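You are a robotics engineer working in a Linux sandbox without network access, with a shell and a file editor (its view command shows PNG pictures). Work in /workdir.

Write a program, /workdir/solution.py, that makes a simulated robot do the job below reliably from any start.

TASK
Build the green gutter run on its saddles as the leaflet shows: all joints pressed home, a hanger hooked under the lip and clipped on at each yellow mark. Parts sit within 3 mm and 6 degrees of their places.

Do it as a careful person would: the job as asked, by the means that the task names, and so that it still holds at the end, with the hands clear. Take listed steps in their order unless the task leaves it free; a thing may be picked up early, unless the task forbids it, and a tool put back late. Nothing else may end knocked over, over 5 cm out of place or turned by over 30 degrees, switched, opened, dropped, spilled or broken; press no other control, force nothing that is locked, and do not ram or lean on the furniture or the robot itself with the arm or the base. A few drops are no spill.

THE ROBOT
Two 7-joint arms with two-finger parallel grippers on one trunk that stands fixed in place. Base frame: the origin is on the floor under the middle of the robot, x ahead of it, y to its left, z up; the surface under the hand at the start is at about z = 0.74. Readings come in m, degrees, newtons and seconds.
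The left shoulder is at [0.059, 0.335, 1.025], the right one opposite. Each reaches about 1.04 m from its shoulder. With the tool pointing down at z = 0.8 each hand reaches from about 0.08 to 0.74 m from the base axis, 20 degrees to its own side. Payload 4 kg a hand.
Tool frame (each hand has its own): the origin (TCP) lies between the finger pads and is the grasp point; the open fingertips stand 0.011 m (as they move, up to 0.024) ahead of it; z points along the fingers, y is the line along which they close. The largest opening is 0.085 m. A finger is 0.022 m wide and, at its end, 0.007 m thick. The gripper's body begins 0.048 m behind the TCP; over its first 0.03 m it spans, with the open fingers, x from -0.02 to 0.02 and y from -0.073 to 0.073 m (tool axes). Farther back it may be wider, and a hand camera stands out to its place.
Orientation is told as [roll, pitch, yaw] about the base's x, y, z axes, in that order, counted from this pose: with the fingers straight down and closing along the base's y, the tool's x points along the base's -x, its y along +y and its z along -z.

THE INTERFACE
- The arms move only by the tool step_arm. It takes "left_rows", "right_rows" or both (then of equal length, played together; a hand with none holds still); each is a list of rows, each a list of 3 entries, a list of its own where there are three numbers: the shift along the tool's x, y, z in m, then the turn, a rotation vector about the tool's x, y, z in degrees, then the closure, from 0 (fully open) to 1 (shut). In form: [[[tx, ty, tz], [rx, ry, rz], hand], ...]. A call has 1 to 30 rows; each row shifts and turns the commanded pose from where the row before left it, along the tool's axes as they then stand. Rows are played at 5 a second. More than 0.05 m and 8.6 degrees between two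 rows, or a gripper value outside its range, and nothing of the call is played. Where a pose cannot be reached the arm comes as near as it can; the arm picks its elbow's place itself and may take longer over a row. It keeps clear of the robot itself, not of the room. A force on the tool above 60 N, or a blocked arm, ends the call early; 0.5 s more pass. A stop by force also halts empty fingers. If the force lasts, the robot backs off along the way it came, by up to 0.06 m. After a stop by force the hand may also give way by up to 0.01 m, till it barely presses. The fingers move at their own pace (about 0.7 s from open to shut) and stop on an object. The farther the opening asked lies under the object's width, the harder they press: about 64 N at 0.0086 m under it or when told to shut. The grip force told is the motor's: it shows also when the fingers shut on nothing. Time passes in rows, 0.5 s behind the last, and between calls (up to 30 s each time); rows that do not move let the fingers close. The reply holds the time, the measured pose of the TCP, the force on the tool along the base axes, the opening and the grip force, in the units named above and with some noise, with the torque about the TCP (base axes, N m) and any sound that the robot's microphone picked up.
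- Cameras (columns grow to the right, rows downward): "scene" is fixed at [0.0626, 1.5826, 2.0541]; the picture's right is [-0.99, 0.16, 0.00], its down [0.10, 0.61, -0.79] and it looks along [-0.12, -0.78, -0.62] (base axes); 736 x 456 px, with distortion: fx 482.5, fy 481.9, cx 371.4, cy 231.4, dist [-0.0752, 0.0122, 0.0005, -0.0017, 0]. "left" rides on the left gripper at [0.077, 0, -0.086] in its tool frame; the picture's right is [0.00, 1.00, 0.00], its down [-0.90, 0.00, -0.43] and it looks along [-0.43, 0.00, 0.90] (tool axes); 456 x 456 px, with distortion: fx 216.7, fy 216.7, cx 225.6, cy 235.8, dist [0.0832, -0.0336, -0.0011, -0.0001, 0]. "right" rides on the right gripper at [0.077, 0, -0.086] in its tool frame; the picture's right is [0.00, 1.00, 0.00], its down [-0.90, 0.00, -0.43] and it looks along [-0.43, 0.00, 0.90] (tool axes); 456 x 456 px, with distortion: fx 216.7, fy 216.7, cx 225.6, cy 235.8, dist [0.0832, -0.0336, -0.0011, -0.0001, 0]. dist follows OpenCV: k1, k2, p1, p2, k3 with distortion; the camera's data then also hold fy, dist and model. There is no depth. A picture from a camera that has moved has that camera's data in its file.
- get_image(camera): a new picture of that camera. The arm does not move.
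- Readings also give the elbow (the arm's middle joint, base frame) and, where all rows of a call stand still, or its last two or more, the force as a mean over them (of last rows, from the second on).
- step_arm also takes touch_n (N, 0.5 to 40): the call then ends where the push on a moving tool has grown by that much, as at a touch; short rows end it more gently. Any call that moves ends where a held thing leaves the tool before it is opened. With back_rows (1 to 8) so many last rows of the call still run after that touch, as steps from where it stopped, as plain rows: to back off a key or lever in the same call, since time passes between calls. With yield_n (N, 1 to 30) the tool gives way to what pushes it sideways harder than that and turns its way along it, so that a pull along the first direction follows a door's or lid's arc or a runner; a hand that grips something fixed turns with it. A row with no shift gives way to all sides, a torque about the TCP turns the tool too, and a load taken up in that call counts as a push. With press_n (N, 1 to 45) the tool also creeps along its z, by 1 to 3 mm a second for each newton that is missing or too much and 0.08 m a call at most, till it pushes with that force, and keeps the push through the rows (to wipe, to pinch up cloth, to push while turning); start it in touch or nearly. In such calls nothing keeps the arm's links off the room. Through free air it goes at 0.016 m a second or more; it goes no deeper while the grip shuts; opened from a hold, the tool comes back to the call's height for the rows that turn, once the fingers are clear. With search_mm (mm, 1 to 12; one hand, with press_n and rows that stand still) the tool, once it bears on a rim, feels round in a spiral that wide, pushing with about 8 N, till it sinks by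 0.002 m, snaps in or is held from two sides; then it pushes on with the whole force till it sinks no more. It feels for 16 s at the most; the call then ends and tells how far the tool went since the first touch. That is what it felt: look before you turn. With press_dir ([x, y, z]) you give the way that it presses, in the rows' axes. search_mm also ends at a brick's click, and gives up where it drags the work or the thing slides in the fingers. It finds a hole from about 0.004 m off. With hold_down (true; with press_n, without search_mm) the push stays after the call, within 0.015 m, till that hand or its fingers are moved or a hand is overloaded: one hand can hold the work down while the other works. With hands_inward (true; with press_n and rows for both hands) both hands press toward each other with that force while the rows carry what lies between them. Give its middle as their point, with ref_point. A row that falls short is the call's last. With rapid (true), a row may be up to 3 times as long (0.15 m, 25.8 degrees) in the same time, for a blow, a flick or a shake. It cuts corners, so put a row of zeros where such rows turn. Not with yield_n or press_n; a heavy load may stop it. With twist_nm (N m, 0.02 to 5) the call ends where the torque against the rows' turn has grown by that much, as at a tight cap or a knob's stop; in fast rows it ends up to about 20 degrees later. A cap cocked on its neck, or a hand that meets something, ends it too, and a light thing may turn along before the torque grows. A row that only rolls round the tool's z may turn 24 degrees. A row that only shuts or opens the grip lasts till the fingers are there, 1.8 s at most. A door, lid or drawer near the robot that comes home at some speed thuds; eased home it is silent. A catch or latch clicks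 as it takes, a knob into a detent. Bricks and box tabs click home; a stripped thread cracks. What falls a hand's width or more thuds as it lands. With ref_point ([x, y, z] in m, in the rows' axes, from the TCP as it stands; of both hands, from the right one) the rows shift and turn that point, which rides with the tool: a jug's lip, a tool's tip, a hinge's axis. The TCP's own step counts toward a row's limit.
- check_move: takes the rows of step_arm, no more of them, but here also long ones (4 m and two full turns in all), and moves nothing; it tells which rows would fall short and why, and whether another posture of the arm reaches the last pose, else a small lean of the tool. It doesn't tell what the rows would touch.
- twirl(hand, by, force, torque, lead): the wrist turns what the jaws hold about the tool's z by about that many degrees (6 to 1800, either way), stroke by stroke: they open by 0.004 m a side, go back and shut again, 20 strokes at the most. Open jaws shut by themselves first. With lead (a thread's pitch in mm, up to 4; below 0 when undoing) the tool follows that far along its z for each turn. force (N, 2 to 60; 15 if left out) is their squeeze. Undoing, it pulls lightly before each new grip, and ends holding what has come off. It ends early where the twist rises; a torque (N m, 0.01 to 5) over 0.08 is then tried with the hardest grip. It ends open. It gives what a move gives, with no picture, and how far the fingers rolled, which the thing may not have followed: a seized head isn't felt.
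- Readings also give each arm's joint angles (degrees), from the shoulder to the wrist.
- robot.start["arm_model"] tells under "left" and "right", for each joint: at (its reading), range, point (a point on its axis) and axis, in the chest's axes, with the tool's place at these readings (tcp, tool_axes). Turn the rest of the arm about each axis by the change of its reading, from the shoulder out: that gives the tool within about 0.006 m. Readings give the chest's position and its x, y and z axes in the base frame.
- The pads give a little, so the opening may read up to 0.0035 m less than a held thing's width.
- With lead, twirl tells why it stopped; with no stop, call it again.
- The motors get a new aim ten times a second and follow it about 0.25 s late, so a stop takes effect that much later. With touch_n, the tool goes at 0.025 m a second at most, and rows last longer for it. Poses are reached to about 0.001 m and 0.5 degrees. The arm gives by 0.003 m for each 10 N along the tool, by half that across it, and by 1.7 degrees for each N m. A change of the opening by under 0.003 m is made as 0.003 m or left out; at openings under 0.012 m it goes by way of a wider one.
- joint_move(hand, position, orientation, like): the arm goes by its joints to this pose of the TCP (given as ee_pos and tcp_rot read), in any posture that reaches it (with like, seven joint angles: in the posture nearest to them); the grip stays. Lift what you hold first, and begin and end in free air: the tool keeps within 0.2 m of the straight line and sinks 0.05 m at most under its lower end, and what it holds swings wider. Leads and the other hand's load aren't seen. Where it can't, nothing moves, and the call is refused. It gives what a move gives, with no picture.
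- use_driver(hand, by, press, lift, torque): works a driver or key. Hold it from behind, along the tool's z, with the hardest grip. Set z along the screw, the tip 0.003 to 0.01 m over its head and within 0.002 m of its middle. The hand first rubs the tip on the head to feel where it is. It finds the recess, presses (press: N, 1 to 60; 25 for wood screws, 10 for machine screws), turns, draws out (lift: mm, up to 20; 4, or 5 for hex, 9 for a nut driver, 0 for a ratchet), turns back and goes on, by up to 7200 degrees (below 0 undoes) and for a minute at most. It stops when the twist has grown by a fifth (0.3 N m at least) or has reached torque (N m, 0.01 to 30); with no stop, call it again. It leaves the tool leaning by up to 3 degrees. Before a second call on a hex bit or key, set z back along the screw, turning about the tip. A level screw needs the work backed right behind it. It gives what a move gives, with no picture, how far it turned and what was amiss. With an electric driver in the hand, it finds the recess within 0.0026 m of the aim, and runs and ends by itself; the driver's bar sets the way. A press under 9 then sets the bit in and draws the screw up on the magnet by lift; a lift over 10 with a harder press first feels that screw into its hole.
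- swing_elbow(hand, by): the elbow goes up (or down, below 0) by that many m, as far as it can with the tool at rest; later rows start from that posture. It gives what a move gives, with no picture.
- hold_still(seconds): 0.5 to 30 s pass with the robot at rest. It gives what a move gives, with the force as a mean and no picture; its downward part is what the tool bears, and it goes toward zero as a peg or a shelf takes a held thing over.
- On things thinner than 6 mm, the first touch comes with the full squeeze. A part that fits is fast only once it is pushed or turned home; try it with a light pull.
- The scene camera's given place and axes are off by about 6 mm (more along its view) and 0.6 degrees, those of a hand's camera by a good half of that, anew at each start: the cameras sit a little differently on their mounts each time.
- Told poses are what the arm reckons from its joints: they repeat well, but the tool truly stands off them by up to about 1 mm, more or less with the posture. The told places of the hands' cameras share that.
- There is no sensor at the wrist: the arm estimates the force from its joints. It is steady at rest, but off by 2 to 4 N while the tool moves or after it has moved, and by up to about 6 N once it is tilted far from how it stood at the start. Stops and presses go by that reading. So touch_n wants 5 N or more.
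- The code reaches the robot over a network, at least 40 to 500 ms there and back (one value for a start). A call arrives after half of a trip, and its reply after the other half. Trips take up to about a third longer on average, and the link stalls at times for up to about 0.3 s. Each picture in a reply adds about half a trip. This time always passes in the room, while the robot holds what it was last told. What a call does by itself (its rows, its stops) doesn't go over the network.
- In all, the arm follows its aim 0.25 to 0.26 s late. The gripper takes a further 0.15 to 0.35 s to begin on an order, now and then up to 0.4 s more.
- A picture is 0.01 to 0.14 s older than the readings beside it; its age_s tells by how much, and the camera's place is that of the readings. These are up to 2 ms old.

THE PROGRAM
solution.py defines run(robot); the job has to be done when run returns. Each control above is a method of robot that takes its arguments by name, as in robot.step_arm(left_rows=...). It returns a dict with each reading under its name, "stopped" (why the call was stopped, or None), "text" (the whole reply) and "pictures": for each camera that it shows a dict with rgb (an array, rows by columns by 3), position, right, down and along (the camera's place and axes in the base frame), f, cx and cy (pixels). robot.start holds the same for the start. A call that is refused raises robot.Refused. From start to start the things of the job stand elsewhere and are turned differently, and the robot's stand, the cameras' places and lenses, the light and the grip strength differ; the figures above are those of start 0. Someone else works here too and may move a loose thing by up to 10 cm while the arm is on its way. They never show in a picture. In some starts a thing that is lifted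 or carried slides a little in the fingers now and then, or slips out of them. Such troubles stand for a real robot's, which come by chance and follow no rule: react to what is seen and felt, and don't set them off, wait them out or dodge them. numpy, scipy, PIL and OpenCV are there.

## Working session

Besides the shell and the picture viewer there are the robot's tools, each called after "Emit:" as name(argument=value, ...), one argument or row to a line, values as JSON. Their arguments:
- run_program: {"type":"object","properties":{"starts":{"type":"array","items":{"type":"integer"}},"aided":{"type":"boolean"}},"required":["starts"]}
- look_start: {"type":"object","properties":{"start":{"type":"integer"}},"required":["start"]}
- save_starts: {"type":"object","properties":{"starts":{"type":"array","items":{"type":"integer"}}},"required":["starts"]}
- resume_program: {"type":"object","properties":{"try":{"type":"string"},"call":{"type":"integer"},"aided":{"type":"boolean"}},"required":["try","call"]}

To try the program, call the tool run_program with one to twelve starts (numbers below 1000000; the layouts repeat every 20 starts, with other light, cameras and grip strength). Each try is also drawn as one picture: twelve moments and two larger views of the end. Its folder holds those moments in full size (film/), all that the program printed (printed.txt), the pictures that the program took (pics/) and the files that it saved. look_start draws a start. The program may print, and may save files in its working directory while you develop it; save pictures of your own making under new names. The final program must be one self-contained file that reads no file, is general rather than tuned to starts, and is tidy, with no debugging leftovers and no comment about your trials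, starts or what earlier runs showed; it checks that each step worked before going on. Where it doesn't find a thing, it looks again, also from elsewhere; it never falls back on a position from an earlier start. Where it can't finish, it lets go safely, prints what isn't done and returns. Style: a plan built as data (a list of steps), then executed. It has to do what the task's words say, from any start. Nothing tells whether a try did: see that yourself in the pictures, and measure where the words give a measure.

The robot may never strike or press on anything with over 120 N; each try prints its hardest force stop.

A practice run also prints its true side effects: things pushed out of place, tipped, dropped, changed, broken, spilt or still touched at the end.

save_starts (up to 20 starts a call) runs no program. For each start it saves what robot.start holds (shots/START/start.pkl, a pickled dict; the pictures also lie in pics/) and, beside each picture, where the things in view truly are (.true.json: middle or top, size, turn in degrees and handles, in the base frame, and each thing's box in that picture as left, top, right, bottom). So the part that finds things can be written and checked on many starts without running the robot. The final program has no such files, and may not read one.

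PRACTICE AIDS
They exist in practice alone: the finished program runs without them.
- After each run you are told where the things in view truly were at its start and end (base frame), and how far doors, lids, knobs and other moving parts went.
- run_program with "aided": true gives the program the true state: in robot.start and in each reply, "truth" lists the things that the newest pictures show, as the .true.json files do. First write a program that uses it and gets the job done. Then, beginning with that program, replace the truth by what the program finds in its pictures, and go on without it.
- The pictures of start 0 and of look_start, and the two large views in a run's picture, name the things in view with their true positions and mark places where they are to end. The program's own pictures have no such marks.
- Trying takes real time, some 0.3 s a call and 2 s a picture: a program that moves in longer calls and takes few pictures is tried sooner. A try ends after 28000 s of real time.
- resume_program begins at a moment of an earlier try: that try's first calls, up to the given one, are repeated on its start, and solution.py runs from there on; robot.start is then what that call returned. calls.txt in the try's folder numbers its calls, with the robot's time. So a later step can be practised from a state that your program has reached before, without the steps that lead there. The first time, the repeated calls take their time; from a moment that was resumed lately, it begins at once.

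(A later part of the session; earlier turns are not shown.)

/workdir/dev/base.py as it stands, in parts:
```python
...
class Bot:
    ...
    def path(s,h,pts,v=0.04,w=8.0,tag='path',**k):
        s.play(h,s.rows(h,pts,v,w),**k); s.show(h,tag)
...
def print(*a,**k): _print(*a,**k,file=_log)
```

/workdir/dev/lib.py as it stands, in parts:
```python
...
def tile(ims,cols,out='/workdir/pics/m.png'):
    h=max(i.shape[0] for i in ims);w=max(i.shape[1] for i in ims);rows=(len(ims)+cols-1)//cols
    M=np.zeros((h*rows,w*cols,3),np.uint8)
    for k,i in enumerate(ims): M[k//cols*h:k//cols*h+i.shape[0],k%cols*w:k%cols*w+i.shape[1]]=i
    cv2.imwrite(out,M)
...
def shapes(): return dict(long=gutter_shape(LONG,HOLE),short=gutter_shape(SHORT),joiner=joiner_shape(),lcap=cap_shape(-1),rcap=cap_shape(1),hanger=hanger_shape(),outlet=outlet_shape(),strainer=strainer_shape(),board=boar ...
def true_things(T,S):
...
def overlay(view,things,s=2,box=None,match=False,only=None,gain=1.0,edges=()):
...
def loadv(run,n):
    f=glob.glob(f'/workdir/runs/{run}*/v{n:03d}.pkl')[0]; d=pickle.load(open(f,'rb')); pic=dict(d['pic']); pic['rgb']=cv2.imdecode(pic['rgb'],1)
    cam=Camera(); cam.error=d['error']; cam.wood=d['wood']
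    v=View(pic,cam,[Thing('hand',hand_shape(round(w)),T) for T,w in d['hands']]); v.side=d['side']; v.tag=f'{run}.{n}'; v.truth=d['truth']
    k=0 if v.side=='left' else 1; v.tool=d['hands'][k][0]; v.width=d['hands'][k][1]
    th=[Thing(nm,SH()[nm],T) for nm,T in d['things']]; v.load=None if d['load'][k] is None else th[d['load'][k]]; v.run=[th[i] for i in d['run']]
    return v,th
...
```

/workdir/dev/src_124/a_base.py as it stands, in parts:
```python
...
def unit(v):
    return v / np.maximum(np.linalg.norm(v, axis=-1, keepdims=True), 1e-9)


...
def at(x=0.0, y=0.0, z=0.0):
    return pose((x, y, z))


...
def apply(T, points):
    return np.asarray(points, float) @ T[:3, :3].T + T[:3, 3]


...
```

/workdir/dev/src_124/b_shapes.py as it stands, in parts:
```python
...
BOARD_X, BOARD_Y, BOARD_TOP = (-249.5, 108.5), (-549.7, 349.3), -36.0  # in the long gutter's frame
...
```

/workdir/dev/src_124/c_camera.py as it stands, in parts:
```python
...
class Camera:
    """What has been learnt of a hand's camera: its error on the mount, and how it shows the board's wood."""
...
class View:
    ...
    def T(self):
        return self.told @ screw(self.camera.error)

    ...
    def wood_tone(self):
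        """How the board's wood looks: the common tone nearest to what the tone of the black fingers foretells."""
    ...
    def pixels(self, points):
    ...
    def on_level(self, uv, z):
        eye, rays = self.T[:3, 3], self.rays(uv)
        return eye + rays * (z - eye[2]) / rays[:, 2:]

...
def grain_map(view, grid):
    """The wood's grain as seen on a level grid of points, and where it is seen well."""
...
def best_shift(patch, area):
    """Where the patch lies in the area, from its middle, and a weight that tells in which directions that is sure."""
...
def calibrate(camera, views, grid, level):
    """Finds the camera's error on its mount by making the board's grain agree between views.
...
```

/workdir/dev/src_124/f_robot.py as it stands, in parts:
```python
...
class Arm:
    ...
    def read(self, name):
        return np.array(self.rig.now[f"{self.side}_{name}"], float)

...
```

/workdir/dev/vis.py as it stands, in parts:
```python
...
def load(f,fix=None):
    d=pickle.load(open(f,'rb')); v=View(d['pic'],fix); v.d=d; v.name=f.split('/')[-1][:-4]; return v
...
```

```bash
cd /workdir; cat src/c_camera.py src/d_fit.py
```

```text
# ---------------------------------------------------------------- pictures

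TONES = np.array([[1 / 3, 1, -0.5], [1 / 3, 0, 1], [1 / 3, -1, -0.5]], np.float32)  # light, warm, green


def sample(image, uv):
    """The image's values at these pixel positions."""
    flat = uv.reshape(-1, 2).astype(np.float32)
    grid = np.resize(flat, (len(flat) // 1000 + 1, 1000, 2))
    values = cv2.remap(image, grid, None, cv2.INTER_LINEAR, borderMode=cv2.BORDER_REPLICATE)
    return values.reshape(-1, *image.shape[2:])[:len(flat)].reshape(uv.shape[:-1] + image.shape[2:])


class Camera:
    """What has been learnt of a hand's camera: its error on the mount, and how it shows the board's wood."""

    def __init__(self):
        self.error = np.zeros(6)
        self.wood = None


class View:
    """One picture, with the things that were close to the lens when it was taken."""

    def __init__(self, picture, camera, near=()):
        self.camera, self.near = camera, list(near)
        self.rgb = np.asarray(picture["rgb"], np.float32)
        axes = Rot.from_matrix(np.column_stack([picture[name] for name in ("right", "down", "along")]))
        self.told = pose(1000 * np.array(picture["position"]), axes.as_matrix())
        self.lens = np.array([[picture["f"], 0, picture["cx"]],
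                              [0, picture.get("fy", picture["f"]), picture["cy"]], [0, 0, 1]], float)
        self.dist = np.array(picture.get("dist", np.zeros(5)), float)
        self.raw_tones = np.log(cv2.GaussianBlur(self.rgb, (0, 0), 0.6) + 6) @ TONES
        self.blue = np.log(cv2.GaussianBlur(self.rgb[..., 2], (0, 0), 0.6) + 6)  # wood is dark in it, wire light
        lines = cv2.morphologyEx(self.blue, cv2.MORPH_TOPHAT, np.ones((5, 5)))
        self.mesh = cv2.medianBlur(cv2.GaussianBlur(lines, (0, 0), 1.5), 5)  # how full of thin light lines it is
        if camera.wood is None:
            camera.wood = self.wood_tone()

    @property
    def T(self):
        return self.told @ screw(self.camera.error)

    @property
    def tones(self):
        return self.raw_tones - self.camera.wood.astype(np.float32)

    def wood_tone(self):
        """How the board's wood looks: the common tone nearest to what the tone of the black fingers foretells."""
        uv = np.stack(np.meshgrid(*(np.arange(0.0, size, 8) for size in self.rgb.shape[1::-1])), -1).reshape(-1, 2)
        fingers = cast(self.T[:3, 3], 100 * self.rays(uv), self.near)[0] == HAND
        tone = np.median(sample(self.raw_tones, uv[fingers]), axis=0) + (1.17, 0.51, 0.08)
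        tones = self.raw_tones[self.raw_tones[..., 0] > tone[0] - 0.7]
        for reach in (0.15, 0.1, 0.1):
            like = tones[np.hypot(tones[:, 1] - tone[1], 3 * (tones[:, 2] - tone[2])) < reach]
            tone = np.median(like, axis=0) if len(like) > 500 else tone
        return tone

    def pixels(self, points):
        seen = apply(inv(self.T), points)
        x, y = np.moveaxis(seen[..., :2] / np.maximum(seen[..., 2:], 1e-3), -1, 0)
        k1, k2, p1, p2, k3 = self.dist
        r2 = np.minimum(x * x + y * y, 2.6)
        gain = 1 + r2 * (k1 + r2 * (k2 + r2 * k3))
        u = x * gain + 2 * p1 * x * y + p2 * (r2 + 2 * x * x)
        v = y * gain + 2 * p2 * x * y + p1 * (r2 + 2 * y * y)
        return np.stack([u, v], -1) * self.lens.diagonal()[:2] + self.lens[:2, 2]

    def rays(self, uv):
        flat = cv2.undistortPointsIter(uv.reshape(-1, 1, 2).astype(float), self.lens, self.dist,
                                       None, None, (3, 20, 1e-6)).reshape(-1, 2)
        return np.c_[flat, np.ones(len(flat))] @ self.T[:3, :3].T

    def on_level(self, uv, z):
        eye, rays = self.T[:3, 3], self.rays(uv)
        return eye + rays * (z - eye[2]) / rays[:, 2:]

    def shows(self, uv, margin=0):
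        return np.all((uv >= margin) & (uv <= vec(*self.rgb.shape[1::-1]) - 1 - margin), axis=-1)


def grain_map(view, grid):
    """The wood's grain as seen on a level grid of points, and where it is seen well."""
    uv = view.pixels(grid)
    tones = sample(view.tones, uv)
    smooth = cv2.GaussianBlur(tones, (0, 0), 1.2)
    steep = unit(view.T[:3, 3] - grid)[..., 2] > 0.6
    wood = view.shows(uv, 2) & steep & (np.hypot(smooth[..., 1], 2 * smooth[..., 2]) < 0.2) & (smooth[..., 0] > -0.7)
    return smooth[..., 0] - cv2.GaussianBlur(tones[..., 0], (0, 0), 3.5), wood.astype(np.uint8)


def best_shift(patch, area):
    """Where the patch lies in the area, from its middle, and a weight that tells in which directions that is sure."""
    fit = cv2.matchTemplate(area, patch, cv2.TM_CCOEFF_NORMED).astype(float)
    i, j = np.unravel_index(fit.argmax(), fit.shape)
    if fit[i, j] < 0.7 or min(i, j) == 0 or max(i, j) == len(fit) - 1:
        return None
    q = fit[i - 1:i + 2, j - 1:j + 2]
    mixed = (q[2, 2] + q[0, 0] - q[2, 0] - q[0, 2]) / 4
    bend = -np.array([[q[2, 1] + q[0, 1] - 2 * q[1, 1], mixed], [mixed, q[1, 2] + q[1, 0] - 2 * q[1, 1]]])
    if np.linalg.eigvalsh(bend)[0] < 1e-3:
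        return None
    slope = vec(q[2, 1] - q[0, 1], q[1, 2] - q[1, 0]) / 2
    return vec(i, j) - len(fit) // 2 + np.linalg.solve(bend, slope), np.linalg.cholesky(bend / np.trace(bend)).T


def calibrate(camera, views, grid, level):
    """Finds the camera's error on its mount by making the board's grain agree between views.

    Returns the height of the board's top."""
    half = 12
    for reach in (9, 3, 2):
        grid[..., 2] = level
        maps, wide = [grain_map(view, grid) for view in views], half + reach
        clear = [cv2.erode(wood, np.ones((2 * half + 9,) * 2), borderValue=0) for _, wood in maps]
        pairs = []
        for a in range(len(views)):
            for b in range(a):
                for i, j in 10 * np.argwhere((clear[a] & clear[b])[wide:-wide:10, wide:-wide:10]) + wide:
                    found = best_shift(maps[a][0][i - half:i + half + 1, j - half:j + half + 1],
                                       maps[b][0][i - wide:i + wide + 1, j - wide:j + wide + 1])
                    if found:
                        moved = grid[i, j] + found[0] @ (grid[[1, 0], [0, 1]] - grid[0, 0])
                        pairs.append(((a, b), (views[a].pixels(grid[i, j]), views[b].pixels(moved)), found[1]))
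        if len(pairs) < 40:
            raise Trouble("the board's grain is not seen well enough to calibrate a camera")
        owner, uv, weight = (np.array(column) for column in zip(*pairs))
        axes = unit(grid[[1, 0], [0, 1]] - grid[0, 0])

        def misfit(x):
            camera.error, places = x[:6], np.zeros((len(pairs), 2, 3))
            for k in np.unique(owner):
                places[owner == k] = views[k].on_level(uv[owner == k], x[6])
            gaps = (places[:, 0] - places[:, 1]) @ axes.T
            return np.r_[np.einsum("nij,nj->ni", weight, gaps).ravel(), x[:3] * 0.03, x[3:6] * 15]

        x = least_squares(misfit, np.r_[camera.error, level], loss="cauchy", f_scale=reach / 8, x_scale="jac").x
        camera.error, level = x[:6], x[6]
    return level


# ---------------------------------------------------------------- fitting shapes to pictures

# Usual tone of each stuff next to the board's wood (light, warm, green), and its spread.
TONE = np.array([(-0.1, 0, 0), (-0.75, -0.5, 0.21), (-0.48, -0.5, -0.08), (0.25, -0.46, -0.06), (-0.1, -0.33, -0.05),
                 (0.2, -0.42, -0.06), (-1.1, -0.42, -0.06), (0, -0.15, 0.08), (-1.15, -0.46, -0.07),
                 (-0.15, -0.43, -0.06)])
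SPREAD = np.array([(0.3, 0.06, 0.015), (0.4, 0.2, 0.05), (0.25, 0.07, 0.015), (0.3, 0.07, 0.015), (0.3, 0.1, 0.02),
                   (0.35, 0.06, 0.015), (0.35, 0.1, 0.03), (0.3, 0.1, 0.03), (0.25, 0.08, 0.02), (1.0, 0.1, 0.03)])


class Thing:
    def __init__(self, name, shape, T=None):
        self.name, self.shape, self.T = name, shape, T

    @property
    def middle(self):
        return apply(self.T, self.shape.middle)


def cast(eye, rays, things):
    """The stuff that each ray meets first, at which multiple of its length, and the number of that thing."""
    rays = rays.astype(np.float32)
    stuff, depth, owner = np.full(len(rays), ELSE), np.full(len(rays), np.inf, np.float32), np.full(len(rays), -1)
    for number, thing in enumerate(things):
        shape, back = thing.shape, inv(thing.T)
        corners, local = shape.faces - apply(back, eye), (rays @ back[:3, :3].T).astype(np.float32)
        low, high = (f(corners, axis=(0, 1)) / (local + 1e-9) for f in (np.min, np.max))
        near = np.flatnonzero(np.maximum(low, high).min(axis=1) >= np.minimum(low, high).max(axis=1).clip(0) - 1e-3)
        if not len(near):
            continue
        height = np.einsum("ij,ij->i", corners[:, 0], shape.normals)
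        walls = unit(np.cross(corners, np.roll(corners, -1, axis=1))) * np.sign(height)[:, None, None]
        inside = np.ones((len(near), len(corners)), bool)
        for side in range(4):
            inside &= local[near] @ walls[:, side].T.astype(np.float32) >= -1e-4
        ray, face = np.nonzero(inside & (np.abs(height) > 1e-3))
        ray = near[ray]
        far = height[face] / np.einsum("ij,ij->i", local[ray], shape.normals[face])
        far[shape.stuff[face, 0] == WOOD] *= 1.015  # what lies flat on wood is seen in front of it
        order = np.argsort(-far)
        order = order[(far[order] > 0.05) & (far[order] < depth[ray[order]])]
        ray, face = ray[order], face[order]
        depth[ray], owner[ray], stuff[ray] = far[order], number, shape.stuff[face, (height[face] > 0).astype(int)]
    return stuff, depth, owner


class Outline:
    """The points of a thing's edges that a view should show, with the stuff on either side of each."""

    def __init__(self, view, thing, others):
        self.view = view
        scene, eye = [thing, *others, *view.near], view.T[:3, 3]
        points, tangents = apply(thing.T, thing.shape.edge), thing.shape.tangent @ thing.T[:3, :3].T
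        uv = view.pixels(points)
        along = view.pixels(points + 0.5 * tangents) - uv
        kept = np.flatnonzero(view.shows(uv, 5) & (np.linalg.norm(along, axis=1) > 0.08))
        rays = points[kept] - eye
        aside = unit(np.cross(rays, tangents[kept])) * np.linalg.norm(rays, axis=1)[:, None] / view.lens[0, 0]
        hits = cast(eye, np.r_[rays - 0.1 * aside, rays + 0.1 * aside], scene)
        stuff, depth, owner = (np.reshape(a, (2, -1)) for a in hits)
        a, b = stuff
        sharp = np.linalg.norm((TONE[b] - TONE[a]) / np.hypot(SPREAD[a], SPREAD[b]), axis=1) > 1.3
        good = sharp & (depth.min(axis=0) > 0.99) & (owner == 0).any(axis=0)
        kept, rays, aside, stuff = kept[good], rays[good], aside[good], stuff[:, good]
        wide = cast(eye, np.r_[rays - 2 * aside, rays + 2 * aside], scene)[0].reshape(2, -1)
        good = (wide == stuff).all(axis=0)
        self.index = kept = kept[good]
        self.points, self.stuff = points[kept], stuff[:, good]
        normals = unit(along[kept]) @ np.array([[0, 1], [-1, 0]])
        toward = view.pixels(points[kept] + aside[good]) - uv[kept]
        self.normals = normals * np.sign(np.sum(normals * toward, axis=1))[:, None]

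    def match(self, move, reach):
        """Looks across each edge for the step between its two stuffs: where it is, and how clear (0 to 1)."""
        uv = self.view.pixels(apply(move, self.points))
        steps = np.arange(-2 * reach - 4, 2 * reach + 5) / 2
        a, b = self.stuff
        gap = TONE[b] - TONE[a]
        axis = gap / (SPREAD[a] ** 2 + SPREAD[b] ** 2)
        axis /= np.sum(axis * gap, axis=1)[:, None]
        tones = sample(self.view.tones, uv[:, None] + steps[:, None] * self.normals[:, None])
        level = np.einsum("nsk,nk->ns", tones - TONE[a][:, None], axis).clip(-0.3, 1.3)
        rise = (level[:, 8:] + level[:, 6:-2] - level[:, 2:-6] - level[:, :-8]) / 2
        best = np.argmax(rise * (1 - 0.3 * (steps[4:-4] / reach) ** 2), axis=1)
        clear = rise[np.arange(len(best)), best].clip(0, 1)
        uv = uv + steps[4 + best, None] * self.normals
        colours = sample(self.view.rgb, uv[:, None] + np.linspace(-2, 2, 9)[:, None] * self.normals[:, None])
        change = colours[:, -1] - colours[:, 0]
        share = np.einsum("nsk,nk->ns", colours - colours[:, :1], change) / (np.sum(change ** 2, axis=1)[:, None] + 1)
        finer = 2 - (share.clip(0, 1).sum(axis=1) - 0.5) / 2
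        return uv + finer.clip(-1, 1)[:, None] * self.normals, clear


class Rings:
    """The points of a cage's wire rings that a view should show. They serve in place of its outline."""

    def __init__(self, view, thing, others):
        self.view, eye, a = view, view.T[:3, 3], np.linspace(0, 2 * np.pi, 48, endpoint=False)
        points, ahead = (apply(thing.T, [(r * np.cos(b), r * np.sin(b), z) for r, z in RINGS[:2] for b in a + by])
                         for by in (0, 0.01))

        def seen(places):
            return view.shows(view.pixels(places), 5) & (cast(eye, places - eye, [*others, *view.near])[1] > 0.99)

        kept, inside = seen(points), apply(thing.T, thing.shape.cloud[::3] * (0.8, 0.8, 0.9) + (0, 0, 4))
        self.points = points[kept]
        self.normals = unit(view.pixels(ahead) - view.pixels(points))[kept] @ np.array([[0, 1], [-1, 0]])
        mesh = sample(view.mesh, view.pixels(inside))[seen(inside)]  # rings count only on a mesh
        self.trust = np.clip(np.percentile(mesh, 30) / 0.012 - 0.8, 0, 1) if len(mesh) else 0.0

    def match(self, move, reach):
        """Looks across each ring for a thin light line: where it is, and how clear (0 to 1)."""
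        uv, steps = self.view.pixels(apply(move, self.points)), np.arange(-4 * reach - 10, 4 * reach + 11) / 4
        across = uv[:, None] + steps[:, None] * self.normals[:, None]
        along = self.normals[:, None, ::-1] * (1, -1)
        level = sum(sample(self.view.blue, across + by * along) for by in (-1.5, 0, 1.5)) / 3
        sides = level[:, 20:], level[:, :-20]
        ridge = level[:, 10:-10] - 0.7 * np.maximum(*sides) - 0.3 * np.minimum(*sides)
        best = np.argmax(ridge * (1 - 0.3 * (steps[10:-10] / reach) ** 2), axis=1)
        clear = (ridge[np.arange(len(best)), best] / 0.12).clip(0, 1)
        return uv + steps[10 + best, None] * self.normals, self.trust * clear


def fit(things, views, others, slack, frame=None, reaches=(6, 3, 2), doubt=0):
    """Moves things, as one, until their edges agree with the views; returns the share of edges that then do.

    slack tells how far they may be from where they were thought to be: along and about the frame's axes.
    doubt is a number of edge points that count as disagreeing, so that a few good ones prove nothing."""
    frame = pose(things[0].middle) if frame is None else frame
    slack, x = np.r_[slack[:3], np.radians(slack[3:])], np.zeros(6)
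    scene = [*things, *(other for other in others if other not in things)]
    kind = Rings if things[0].shape.is_cage else Outline
    for reach in reaches:
        outlines = [kind(view, thing, [other for other in scene if other is not thing])
                    for view in views for thing in things]
        outlines, undo = [o for o in outlines if len(o.points)], inv(frame @ screw(x))
        if not outlines:
            return 0.0
        for _ in range(2):
            found = [o.match(frame @ screw(x) @ undo, reach) for o in outlines]
            clear = np.concatenate([c for _, c in found])

            def gaps(six):
                move = frame @ screw(six) @ undo
                return np.concatenate([np.sum((o.view.pixels(apply(move, o.points)) - uv) * o.normals, axis=1)
                                       for o, (uv, _) in zip(outlines, found)])

            gap = gaps(x)
            slope = np.column_stack([(gaps(x + 1e-4 * e) - gap) / 1e-4 for e in np.eye(6)])
            step = np.zeros(6)
            for spread in np.geomspace(reach, reach / 3, 5):
                weight = 0.3 * (clear - 0.2).clip(0) / (1 + ((gap + slope @ step) / spread) ** 2) ** 2
                step = -np.linalg.solve(slope.T * weight @ slope + np.diag(slack ** -2),
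                                        slope.T @ (weight * gap) + x / slack ** 2)
            x, gap = x + step, gap + slope @ step
        for thing in things:
            thing.T = frame @ screw(x) @ undo @ thing.T
    fit.n = len(gap)  # DEV
    across, agree = unit(slope[:, :3]), (clear > 0.4) & (np.abs(gap) < 1.2)
    shares = eigh(across.T * agree @ across + 0.5 * np.eye(3), across.T @ across + (2 + doubt) * np.eye(3),
                  eigvals_only=True)
    return float(shares[:2].mean() ** (0.65 if kind is Rings else 1))  # much of a ring is always lost in the mesh


def best_fit(things, starts, views, others, slack, enough=0.7, **how):
    """Fits from several starting poses and keeps the best."""
    tried = []
    for start in starts:
        for thing, T in zip(things, start):
            thing.T = T
        tried.append((fit(things, views, others, slack, **how), [thing.T for thing in things]))
        if tried[-1][0] > enough:
            break
    best_fit.all = [round(a, 2) for a, _ in tried]  # DEV
    agree, poses = max(tried, key=lambda entry: entry[0])
    for thing, T in zip(things, poses):
        thing.T = T
    return agree


def yellow_marks(gutter, views, others, heights=(20, 30, 40, 50)):
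    """Where along a gutter the marks on the inside of its back wall are."""
    ys = np.arange(gutter.shape.cloud[:, 1].min() + 5, gutter.shape.cloud[:, 1].max() - 5, 0.5)
    wall = apply(gutter.T, [[(GUTTER[2][0], y, z) for z in heights] for y in ys])
    total, count = np.zeros((2, len(ys)))
    for view in views:
        eye, uv = view.T[:3, 3], view.pixels(wall)
        stuff, depth, _ = cast(eye, wall.reshape(-1, 3) - eye, [gutter, *others, *view.near])
        weight = view.shows(uv, 3) & ((stuff == GREY) & (depth > 0.99)).reshape(uv.shape[:2])
        weight = weight * ((unit(wall - eye) @ gutter.T[:3, 0]) > 0.15)
        total += np.sum(weight * sample(view.tones, uv)[..., 1], axis=1)
        count += weight.sum(axis=1)
    warm = total / count.clip(1)
    warm = np.where(count > 1, warm - np.median(warm[count > 1] if count.max() > 1 else 0), 0)
    runs, number = label(warm > 0.12)
    return [float(np.average(ys[runs == k], weights=warm[runs == k] - 0.12)) for k in range(1, number + 1)
            if 5 < np.sum(runs == k) < 24 and warm[runs == k].max() > 0.22]


def edge_field(view):
    """The strength and direction of the edge at each pixel, whichever of its sides is the lighter."""
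    image = cv2.GaussianBlur(view.raw_tones * np.float32((1, 1, 2)), (0, 0), 0.8)
    slope = cv2.Sobel(image, -1, 1, 0) / 16 + 1j * cv2.Sobel(image, -1, 0, 1) / 8
    doubled = np.sum(slope ** 2, axis=-1)
    doubled = doubled / (np.abs(doubled) ** 0.75 + 0.03 ** 1.5)
    return np.float32(np.dstack([doubled.real, doubled.imag]))


class Likeness:
    """How a part looked in the hand when it was gripped. Later pictures show how it has moved in the fingers."""

    def __init__(self, view, part):
        eye, (rows, columns) = view.T[:3, 3], view.rgb.shape[:2]
        rays = 100 * view.rays(np.stack(np.meshgrid(np.arange(columns), np.arange(rows)), -1))
        _, depth, owner = (a.reshape(rows, columns) for a in cast(eye, rays, [part, *view.near]))
        depth = cv2.erode(np.where(owner == 0, depth, 9), np.ones((7, 7)))
        clear = (depth < 9) & (cv2.dilate(np.uint8(owner > 0), np.ones((13, 13))) == 0)
        edges = edge_field(view)[clear]
        kept = np.argsort(-np.linalg.norm(edges, axis=1))[:2500]
        self.points = apply(inv(part.T), eye + rays[clear.ravel()][kept] * depth[clear][kept, None])
        self.edges = edges[kept]

    def follow(self, view, part, tool):
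        """Moves the part between the pads to where it matches the view; returns how well it then does."""
        field, points = edge_field(view), apply(inv(tool) @ part.T, self.points)
        fall = unit(-tool[2, [0, 2]])

        def move(x):
            slide = x[0] * fall + x[1] * vec(fall[1], -fall[0])
            return at(slide[0], 0, slide[1]) @ turn("y", x[2])

        def match(x):
            edges = sample(field, view.pixels(apply(tool @ move(x), points)))
            return np.sum(edges * self.edges) / np.linalg.norm(edges) / np.linalg.norm(self.edges)

        def refined(start):
            return minimize(lambda x: 0.02 * np.hypot(*(x - start)[1:]) - match(x), start, method="Nelder-Mead",
                            options={"initial_simplex": start + 0.7 * np.tri(4, 3, -1), "xatol": 0.05}).x

        slides = (vec(slide, 0, 0) for slide in np.arange(-2, 22, 0.5))
        best = refined(max(slides, key=lambda x: match(x) - 0.006 * x[0]))
        if match(best) < 0.68:  # it may have turned as well
            starts = (vec(-3, -12, -24) + vec(1.5, 1.5, 4) * index for index in np.ndindex(19, 17, 13))
            rivals = map(refined, sorted(starts, key=match)[-8:])
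            best = max([best, *rivals], key=lambda x: match(x) + 0.1 * (x is best))
        part.T = tool @ move(best) @ inv(tool) @ part.T
        Likeness.info = best, 0  # DEV
        return match(best)
```

```bash
cd /workdir; ls runs/126_start530/v0[0-6]*.pkl | xargs -n1 basename | tr '\n' ' '; cat > /tmp/a1.py <<'E'
exec(open('/workdir/dev/lib.py').read())
import sys
ims=[]
S=shapes()
for n in sys.argv[2:]:
    v,th=loadv(sys.argv[1],int(n))
    tt=true_things(v.truth,S)
    for t in tt: t.T=at(z=-1.4)@t.T
    b=[t for t in th if t.name=='board']
    print(n,v.camera.wood,v.wood_tone())
    ims.append(overlay(v,tt+b,s=1.15,match=True))
tile(ims,3,'/tmp/m.png')
E
python3 /tmp/a1.py 126_start530 8 11 14 17 20 23
```

```text
v004.pkl v005.pkl v007.pkl v008.pkl v010.pkl v011.pkl v013.pkl v014.pkl v016.pkl v017.pkl v019.pkl v020.pkl v022.pkl v023.pkl v025.pkl v026.pkl v028.pkl v029.pkl v031.pkl v033.pkl v035.pkl v037.pkl v039.pkl v041.pkl v043.pkl v045.pkl v048.pkl v050.pkl v052.pkl v054.pkl v056.pkl v058.pkl v060.pkl v062.pkl v065.pkl v066.pkl v068.pkl v069.pkl 8 [4.78 0.44 0.03] [4.76 0.46 0.03]
11 [4.78 0.44 0.03] [4.79 0.49 0.03]
14 [4.78 0.44 0.03] [4.75 0.47 0.03]
17 [4.78 0.44 0.03] [4.69 0.51 0.03]
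20 [4.78 0.44 0.03] [4.75 0.5  0.04]
23 [4.78 0.44 0.03] [4.81 0.46 0.03]
```

View /tmp/m.png

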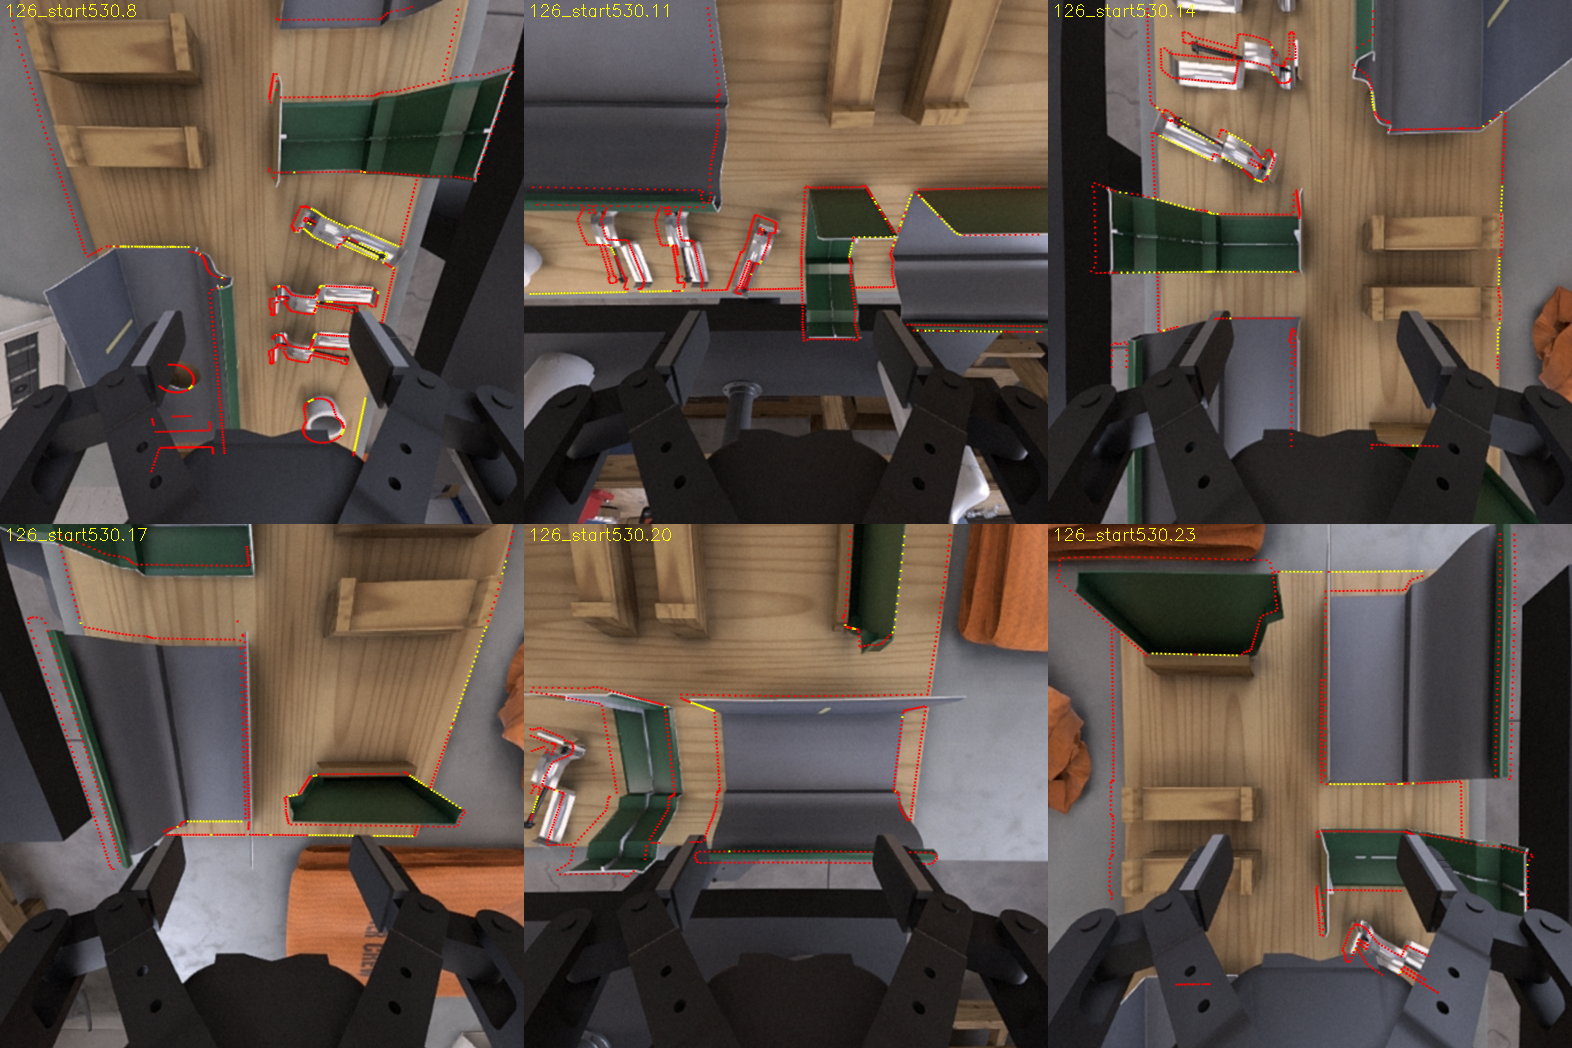

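```bash
cd /workdir; cat runs/126_start530/pics/000_right.json | head -c 900; echo; python3 - <<'E'
import pickle,glob,json,collections
for n in (7,8):
    d=pickle.load(open(f'/workdir/runs/126_start530/v{n:03d}.pkl','rb')); print(d['side'],{k:v for k,v in d['pic'].items() if k!='rgb'})
rows=[]
for f in sorted(glob.glob('/workdir/runs/*/pics/000_right.json')+glob.glob('/workdir/runs/*/pics/000_left.json')):
    j=json.load(open(f)); rows.append((f.split('/')[3],f[-10:-5],j.get('model'),j.get('f'),j.get('dist')))
print(collections.Counter(r[2] for r in rows))
seen=set()
for r in rows:
    k=(r[0].split('_')[1],r[1])
    if k in seen: continue
    seen.add(k)
print(len(seen))
import numpy as np
u={(r[0].split('_')[1],r[1]):r for r in rows}
A=np.array([[r[3],*r[4]] for r in u.values() if r[4] and len(r[4])==5]); print(A.min(0),A.max(0),np.percentile(A,[5,25,50,75,95],axis=0).round(3))
print([r for r in u.values() if r[0].endswith('530')])
E
```

```text
{"position": [0.3369, -0.2039, 1.1699], "right": [-0.0015, 1.0, 0.0023], "down": [0.9025, 0.0004, 0.4308], "along": [0.4308, 0.0028, -0.9025], "f": 216.7, "cx": 225.6, "cy": 235.8, "fy": 216.7, "dist": [0.0832, -0.0336, -0.0011, -0.0001, 0], "model": "radial", "age_s": 0.079}
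left {'position': array([0.4309, 0.2746, 1.0328]), 'right': array([-1.    , -0.0028, -0.0027]), 'down': array([-0.0037,  0.9015,  0.4327]), 'along': array([ 0.0012,  0.4327, -0.9015]), 'f': 216.7, 'cx': 225.6, 'cy': 235.8, 'fy': 216.7, 'dist': array([ 0.0832, -0.0336, -0.0011, -0.0001,  0.    ]), 'model': 'radial', 'age_s': 0.084}
right {'position': array([ 0.4322, -0.1455,  1.0219]), 'right': array([-1.0e+00,  9.0e-04, -1.5e-03]), 'down': array([2.000e-04, 9.020e-01, 4.318e-01]), 'along': array([ 0.0018,  0.4318, -0.902 ]), 'f': 216.7, 'cx': 225.6, 'cy': 235.8, 'fy': 216.7, 'dist': array([ 0.0832, -0.0336, -0.0011, -0.0001,  0.    ]), 'model': 'radial', 'age_s': 0.074}
Counter({'radial': 284})
236
[ 2.167e+02  8.320e-02 -3.360e-02 -1.100e-03 -1.000e-04  0.000e+00] [ 2.167e+02  8.320e-02 -3.360e-02 -1.100e-03 -1.000e-04  0.000e+00] [[ 2.167e+02  8.300e-02 -3.400e-02 -1.000e-03 -0.000e+00  0.000e+00]
 [ 2.167e+02  8.300e-02 -3.400e-02 -1.000e-03 -0.000e+00  0.000e+00]
 [ 2.167e+02  8.300e-02 -3.400e-02 -1.000e-03 -0.000e+00  0.000e+00]
 [ 2.167e+02  8.300e-02 -3.400e-02 -1.000e-03 -0.000e+00  0.000e+00]
 [ 2.167e+02  8.300e-02 -3.400e-02 -1.000e-03 -0.000e+00  0.000e+00]]
[('126_start530', '_left', 'radial', 216.7, [0.0832, -0.0336, -0.0011, -0.0001, 0]), ('126_start530', 'right', 'radial', 216.7, [0.0832, -0.0336, -0.0011, -0.0001, 0])]
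```

```bash
cd /workdir; cat > /tmp/a2.py <<'E'
exec(open('/workdir/dev/lib.py').read())
import sys
np.set_printoptions(precision=3)
S=shapes()
run=sys.argv[1]
st=sorted(glob.glob(f'runs/{run}/s*.pkl'))[0]; d=pickle.load(open(st,'rb'))
for e,w in d['cams']: print(e[:3],np.degrees(e[3:]))
ims=[]
for n in sys.argv[2:]:
    v,th=loadv(run,int(n)); v.camera.error=d['cams'][v.side=='right'][0]
    tt=true_things(v.truth,S)
    b=[t for t in th if t.name=='board']
    ims.append(overlay(v,tt+b,s=1.15,match=True))
tile(ims,3,'/tmp/m.png')
E
python3 /tmp/a2.py 126_start530 8 11 14 17 20 23
```

```text
[-1.14   2.736 -3.535] [ 0.131 -0.385  0.156]
[-2.445 -2.095 -2.723] [-0.028 -0.438  0.204]
```

View /tmp/m.png

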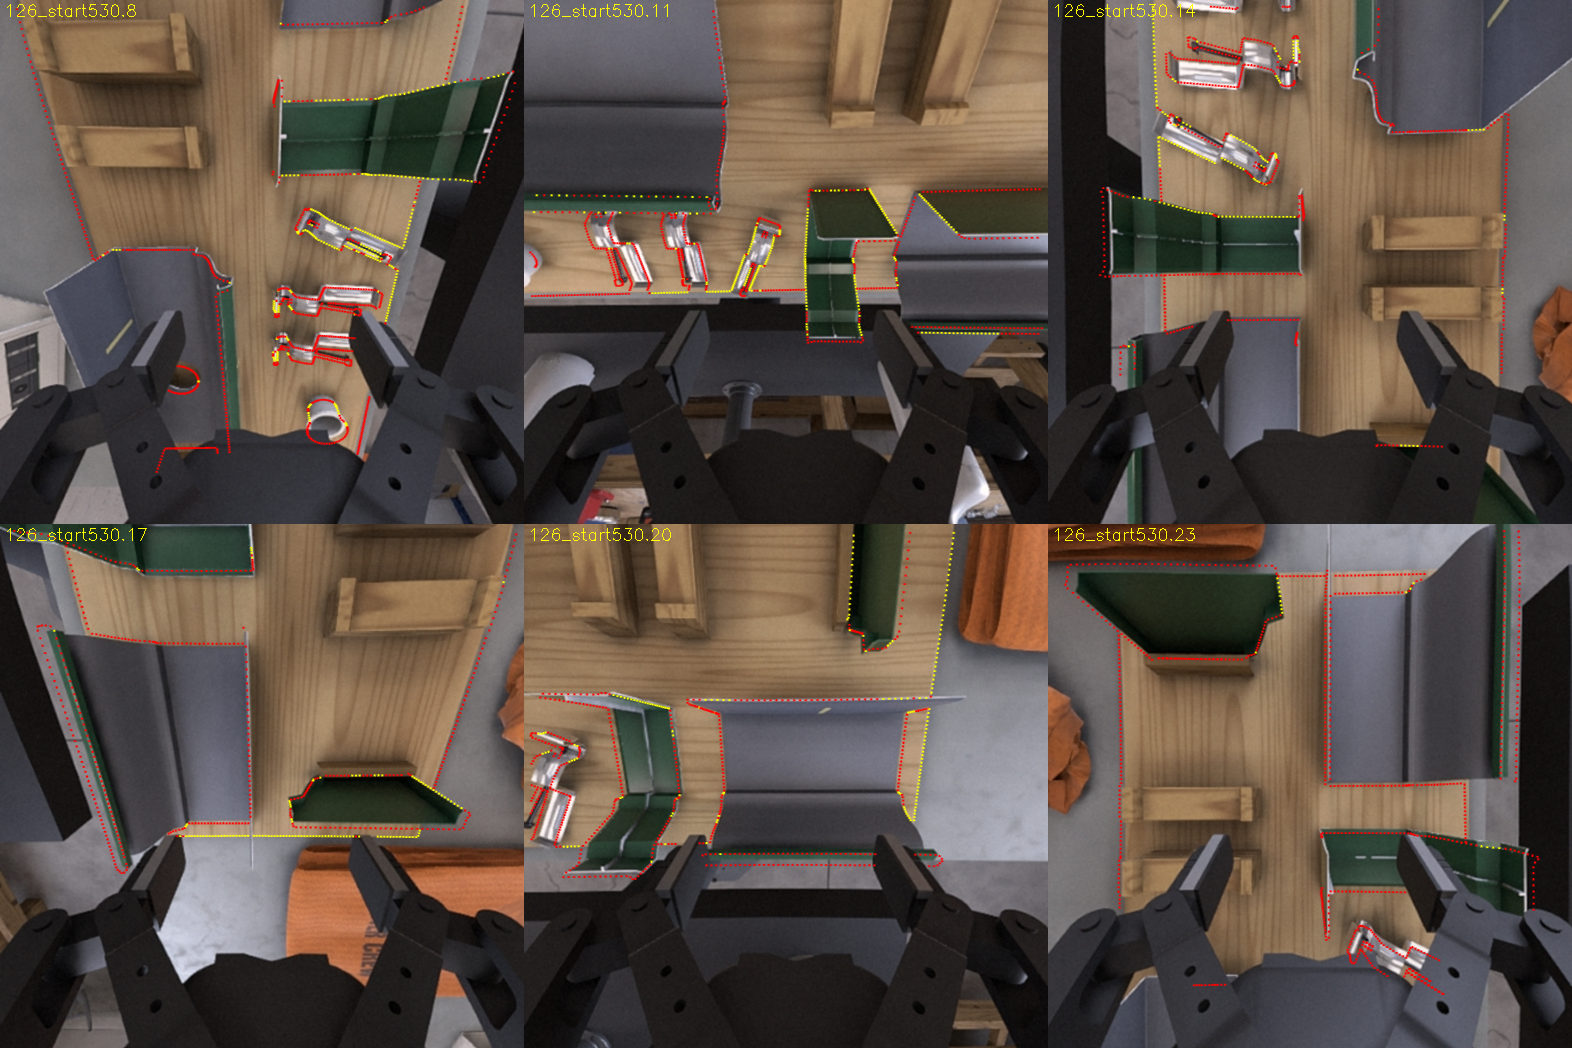

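```bash
cd /workdir; cat > /tmp/a3.py <<'E'
exec(open('/workdir/dev/lib.py').read())
import sys
np.set_printoptions(precision=2)
def survey_views(run):
    ns=sorted(int(os.path.basename(f)[1:4]) for f in glob.glob(f'runs/{run}/v0[0-3]*.pkl'))
    vs=[loadv(run,n) for n in ns[:20]]
    k=next(i for i,(v,th) in enumerate(vs) if any(t.name=='board' for t in th))
    vs=vs[k:k+12]; board=next(t for t in vs[0][1] if t.name=='board')
    return [v for v,_ in vs],board
def calib(camera,views,grid,level,free):
    half=12; K0=views[0].lens.copy(); d0=views[0].dist.copy(); x=np.r_[camera.error,level,np.zeros(5)]
    def setl(x):
        for v in views:
            v.lens=K0.copy(); v.lens[[0,1],[0,1]]*=1+x[7]; v.lens[:2,2]+=x[8:10]; v.dist=d0+np.r_[x[10],x[11],0,0,0]
    for reach in (9,3,2):
        grid[...,2]=level
        maps,wide=[grain_map(view,grid) for view in views],half+reach
        clear=[cv2.erode(wood,np.ones((2*half+9,)*2),borderValue=0) for _,wood in maps]
        pairs=[]
        for a in range(len(views)):
            for b in range(a):
                for i,j in 10*np.argwhere((clear[a]&clear[b])[wide:-wide:10,wide:-wide:10])+wide:
                    found=best_shift(maps[a][0][i-half:i+half+1,j-half:j+half+1],maps[b][0][i-wide:i+wide+1,j-wide:j+wide+1])
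                    if found:
                        moved=grid[i,j]+found[0]@(grid[[1,0],[0,1]]-grid[0,0])
                        pairs.append(((a,b),(views[a].pixels(grid[i,j]),views[b].pixels(moved)),found[1]))
        owner,uv,weight=(np.array(c) for c in zip(*pairs)); axes=unit(grid[[1,0],[0,1]]-grid[0,0])
        pri=np.where(free,[5,0.05,0.05,3,3],1e4)
        def misfit(x):
            camera.error,places=x[:6],np.zeros((len(pairs),2,3)); setl(x)
            for k in np.unique(owner): places[owner==k]=views[k].on_level(uv[owner==k],x[6])
            gaps=(places[:,0]-places[:,1])@axes.T
            return np.r_[np.einsum("nij,nj->ni",weight,gaps).ravel(),x[:3]*0.03,x[3:6]*15,x[7:]*pri]
        r=least_squares(misfit,x,loss='cauchy',f_scale=reach/8,x_scale='jac'); x=r.x; res=misfit(x)[:-11]
        level=x[6]
    for v in views: v.lens=K0; v.dist=d0
    return x,len(pairs),np.median(np.linalg.norm(res.reshape(-1,2),axis=1))
if __name__=='__main__':
  for run in sys.argv[1:]:
    vs,board=survey_views(run)
    xs,ys=np.meshgrid(*(np.arange(low+6,high-6) for low,high in (BOARD_X,BOARD_Y)),indexing='ij')
    grid=apply(board.T,np.stack([xs,ys,np.full_like(xs,BOARD_TOP)],-1))
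    for side in ('left','right'):
        views=[v for v in vs if v.side==side]; cam=Camera(); cam.wood=np.median([v.wood_tone() for v in views],axis=0)
        for v in views: v.camera=cam
        for free in ([0]*5,[1,0,0,0,0],[1,1,1,1,1]):
            cam.error=np.zeros(6)
            x,n,res=calib(cam,views,grid.copy(),board.T[2,3]+BOARD_TOP,np.array(free,bool))
            print(run,side,free,'t',x[:3],'r',np.degrees(x[3:6]),'lev %.1f'%x[6],'f%% %.2f'%(100*x[7]),x[8:10],(x[10:]).round(3).tolist(),n,'res %.3f'%res)
E
ls -d runs/1[12]*/log.txt | tail -12 | tr '\n' ' '; echo; time python3 /tmp/a3.py 126_start530
```

```text
runs/118_start690/log.txt runs/118_start691/log.txt runs/118_start693/log.txt runs/118_start699/log.txt runs/119_start699/log.txt runs/122_start529/log.txt runs/123_start524/log.txt runs/123_start525/log.txt runs/123_start526/log.txt runs/123_start527/log.txt runs/123_start529/log.txt runs/126_start530/log.txt 
126_start530 left [0, 0, 0, 0, 0] t [-1.14  2.74 -3.54] r [ 0.13 -0.39  0.16] lev 751.6 f% 0.00 [-0. -0.] [0.0, -0.0] 2641 res 0.102
126_start530 left [1, 0, 0, 0, 0] t [-1.14  2.72 -3.6 ] r [ 0.13 -0.38  0.16] lev 751.6 f% 0.02 [-0. -0.] [0.0, -0.0] 2641 res 0.102
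126_start530 left [1, 1, 1, 1, 1] t [-1.26  2.4  -3.54] r [ 0.13 -0.4   0.16] lev 751.6 f% -0.01 [-0.15 -0.23] [0.001, -0.0] 2656 res 0.102
126_start530 right [0, 0, 0, 0, 0] t [-2.45 -2.1  -2.73] r [-0.03 -0.44  0.2 ] lev 750.1 f% 0.00 [-0. -0.] [-0.0, -0.0] 631 res 0.132
126_start530 right [1, 0, 0, 0, 0] t [-2.38 -2.47 -3.62] r [-0.08 -0.45  0.21] lev 750.1 f% 0.55 [-0. -0.] [0.0, 0.0] 648 res 0.129
126_start530 right [1, 1, 1, 1, 1] t [-2.63 -2.73 -2.74] r [-0.03 -0.45  0.22] lev 750.2 f% 0.25 [-0.2  -0.43] [-0.0, 0.0] 639 res 0.125
real	0m37.925s
user	0m41.905s
sys	0m1.014s
```

```bash
cd /workdir; cat > /tmp/a4.py <<'E'
exec(open('/tmp/a3.py').read().split("if __name__")[0])
import collections
run=sys.argv[1]
vs,board=survey_views(run)
xs,ys=np.meshgrid(*(np.arange(low+6,high-6) for low,high in (BOARD_X,BOARD_Y)),indexing='ij')
grid=apply(board.T,np.stack([xs,ys,np.full_like(xs,BOARD_TOP)],-1))
views=[v for v in vs if v.side=='right']; cam=Camera(); cam.wood=np.median([v.wood_tone() for v in views],axis=0)
for v in views: v.camera=cam
lev=calibrate(cam,views,grid,board.T[2,3]+BOARD_TOP)
half=12;reach=9;wide=half+reach
maps=[grain_map(v,grid) for v in views]
clear=[cv2.erode(w,np.ones((33,33)),borderValue=0) for _,w in maps]
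for a in range(6):
    for b in range(a):
        sh=[]
        I=10*np.argwhere((clear[a]&clear[b])[wide:-wide:10,wide:-wide:10])+wide
        for i,j in I:
            f=best_shift(maps[a][0][i-half:i+half+1,j-half:j+half+1],maps[b][0][i-wide:i+wide+1,j-wide:j+wide+1])
            if f: sh.append(f[0])
        print(a,b,len(I),len(sh),np.round(np.percentile(sh,[25,50,75],axis=0).T,1).tolist() if sh else '')
ims=[np.dstack([np.uint8((m*900+128).clip(0,255))]*2+[np.uint8((m*900+128).clip(0,255)*(0.4+0.6*c))]) for (m,w),c in zip(maps,clear)]
tile(ims,2,'/tmp/m.png')
E
python3 /tmp/a4.py 126_start530
```

```text
1 0 136 114 [[-0.2, -0.1, -0.0], [-1.5, -0.3, 1.0]]
2 0 264 238 [[-0.6, -0.2, -0.1], [-5.9, -1.8, -0.0]]
2 1 147 120 [[-0.1, -0.0, 0.1], [-1.7, -0.5, 0.9]]
3 0 38 26 [[-0.2, -0.1, -0.1], [2.3, 3.7, 5.1]]
3 1 66 49 [[0.0, 0.1, 0.2], [2.3, 4.2, 5.0]]
3 2 122 108 [[-0.0, 0.1, 0.2], [1.4, 4.3, 5.2]]
4 0 88 55 [[-0.1, 0.0, 0.1], [3.0, 4.1, 4.7]]
4 1 88 57 [[0.0, 0.1, 0.1], [1.4, 4.4, 6.1]]
4 2 147 94 [[0.0, 0.1, 0.2], [3.2, 5.0, 6.0]]
4 3 149 127 [[-0.1, -0.0, 0.0], [-1.5, -0.0, 0.9]]
5 0 105 87 [[-0.2, -0.1, 0.0], [0.3, 3.5, 5.1]]
5 1 118 90 [[0.0, 0.1, 0.1], [1.8, 4.1, 5.6]]
5 2 186 165 [[-0.0, 0.1, 0.2], [0.1, 5.4, 6.4]]
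5 3 257 239 [[-0.1, -0.0, 0.1], [-0.4, 1.4, 4.1]]
5 4 187 151 [[-0.1, -0.1, 0.0], [-0.5, 0.4, 1.5]]
```

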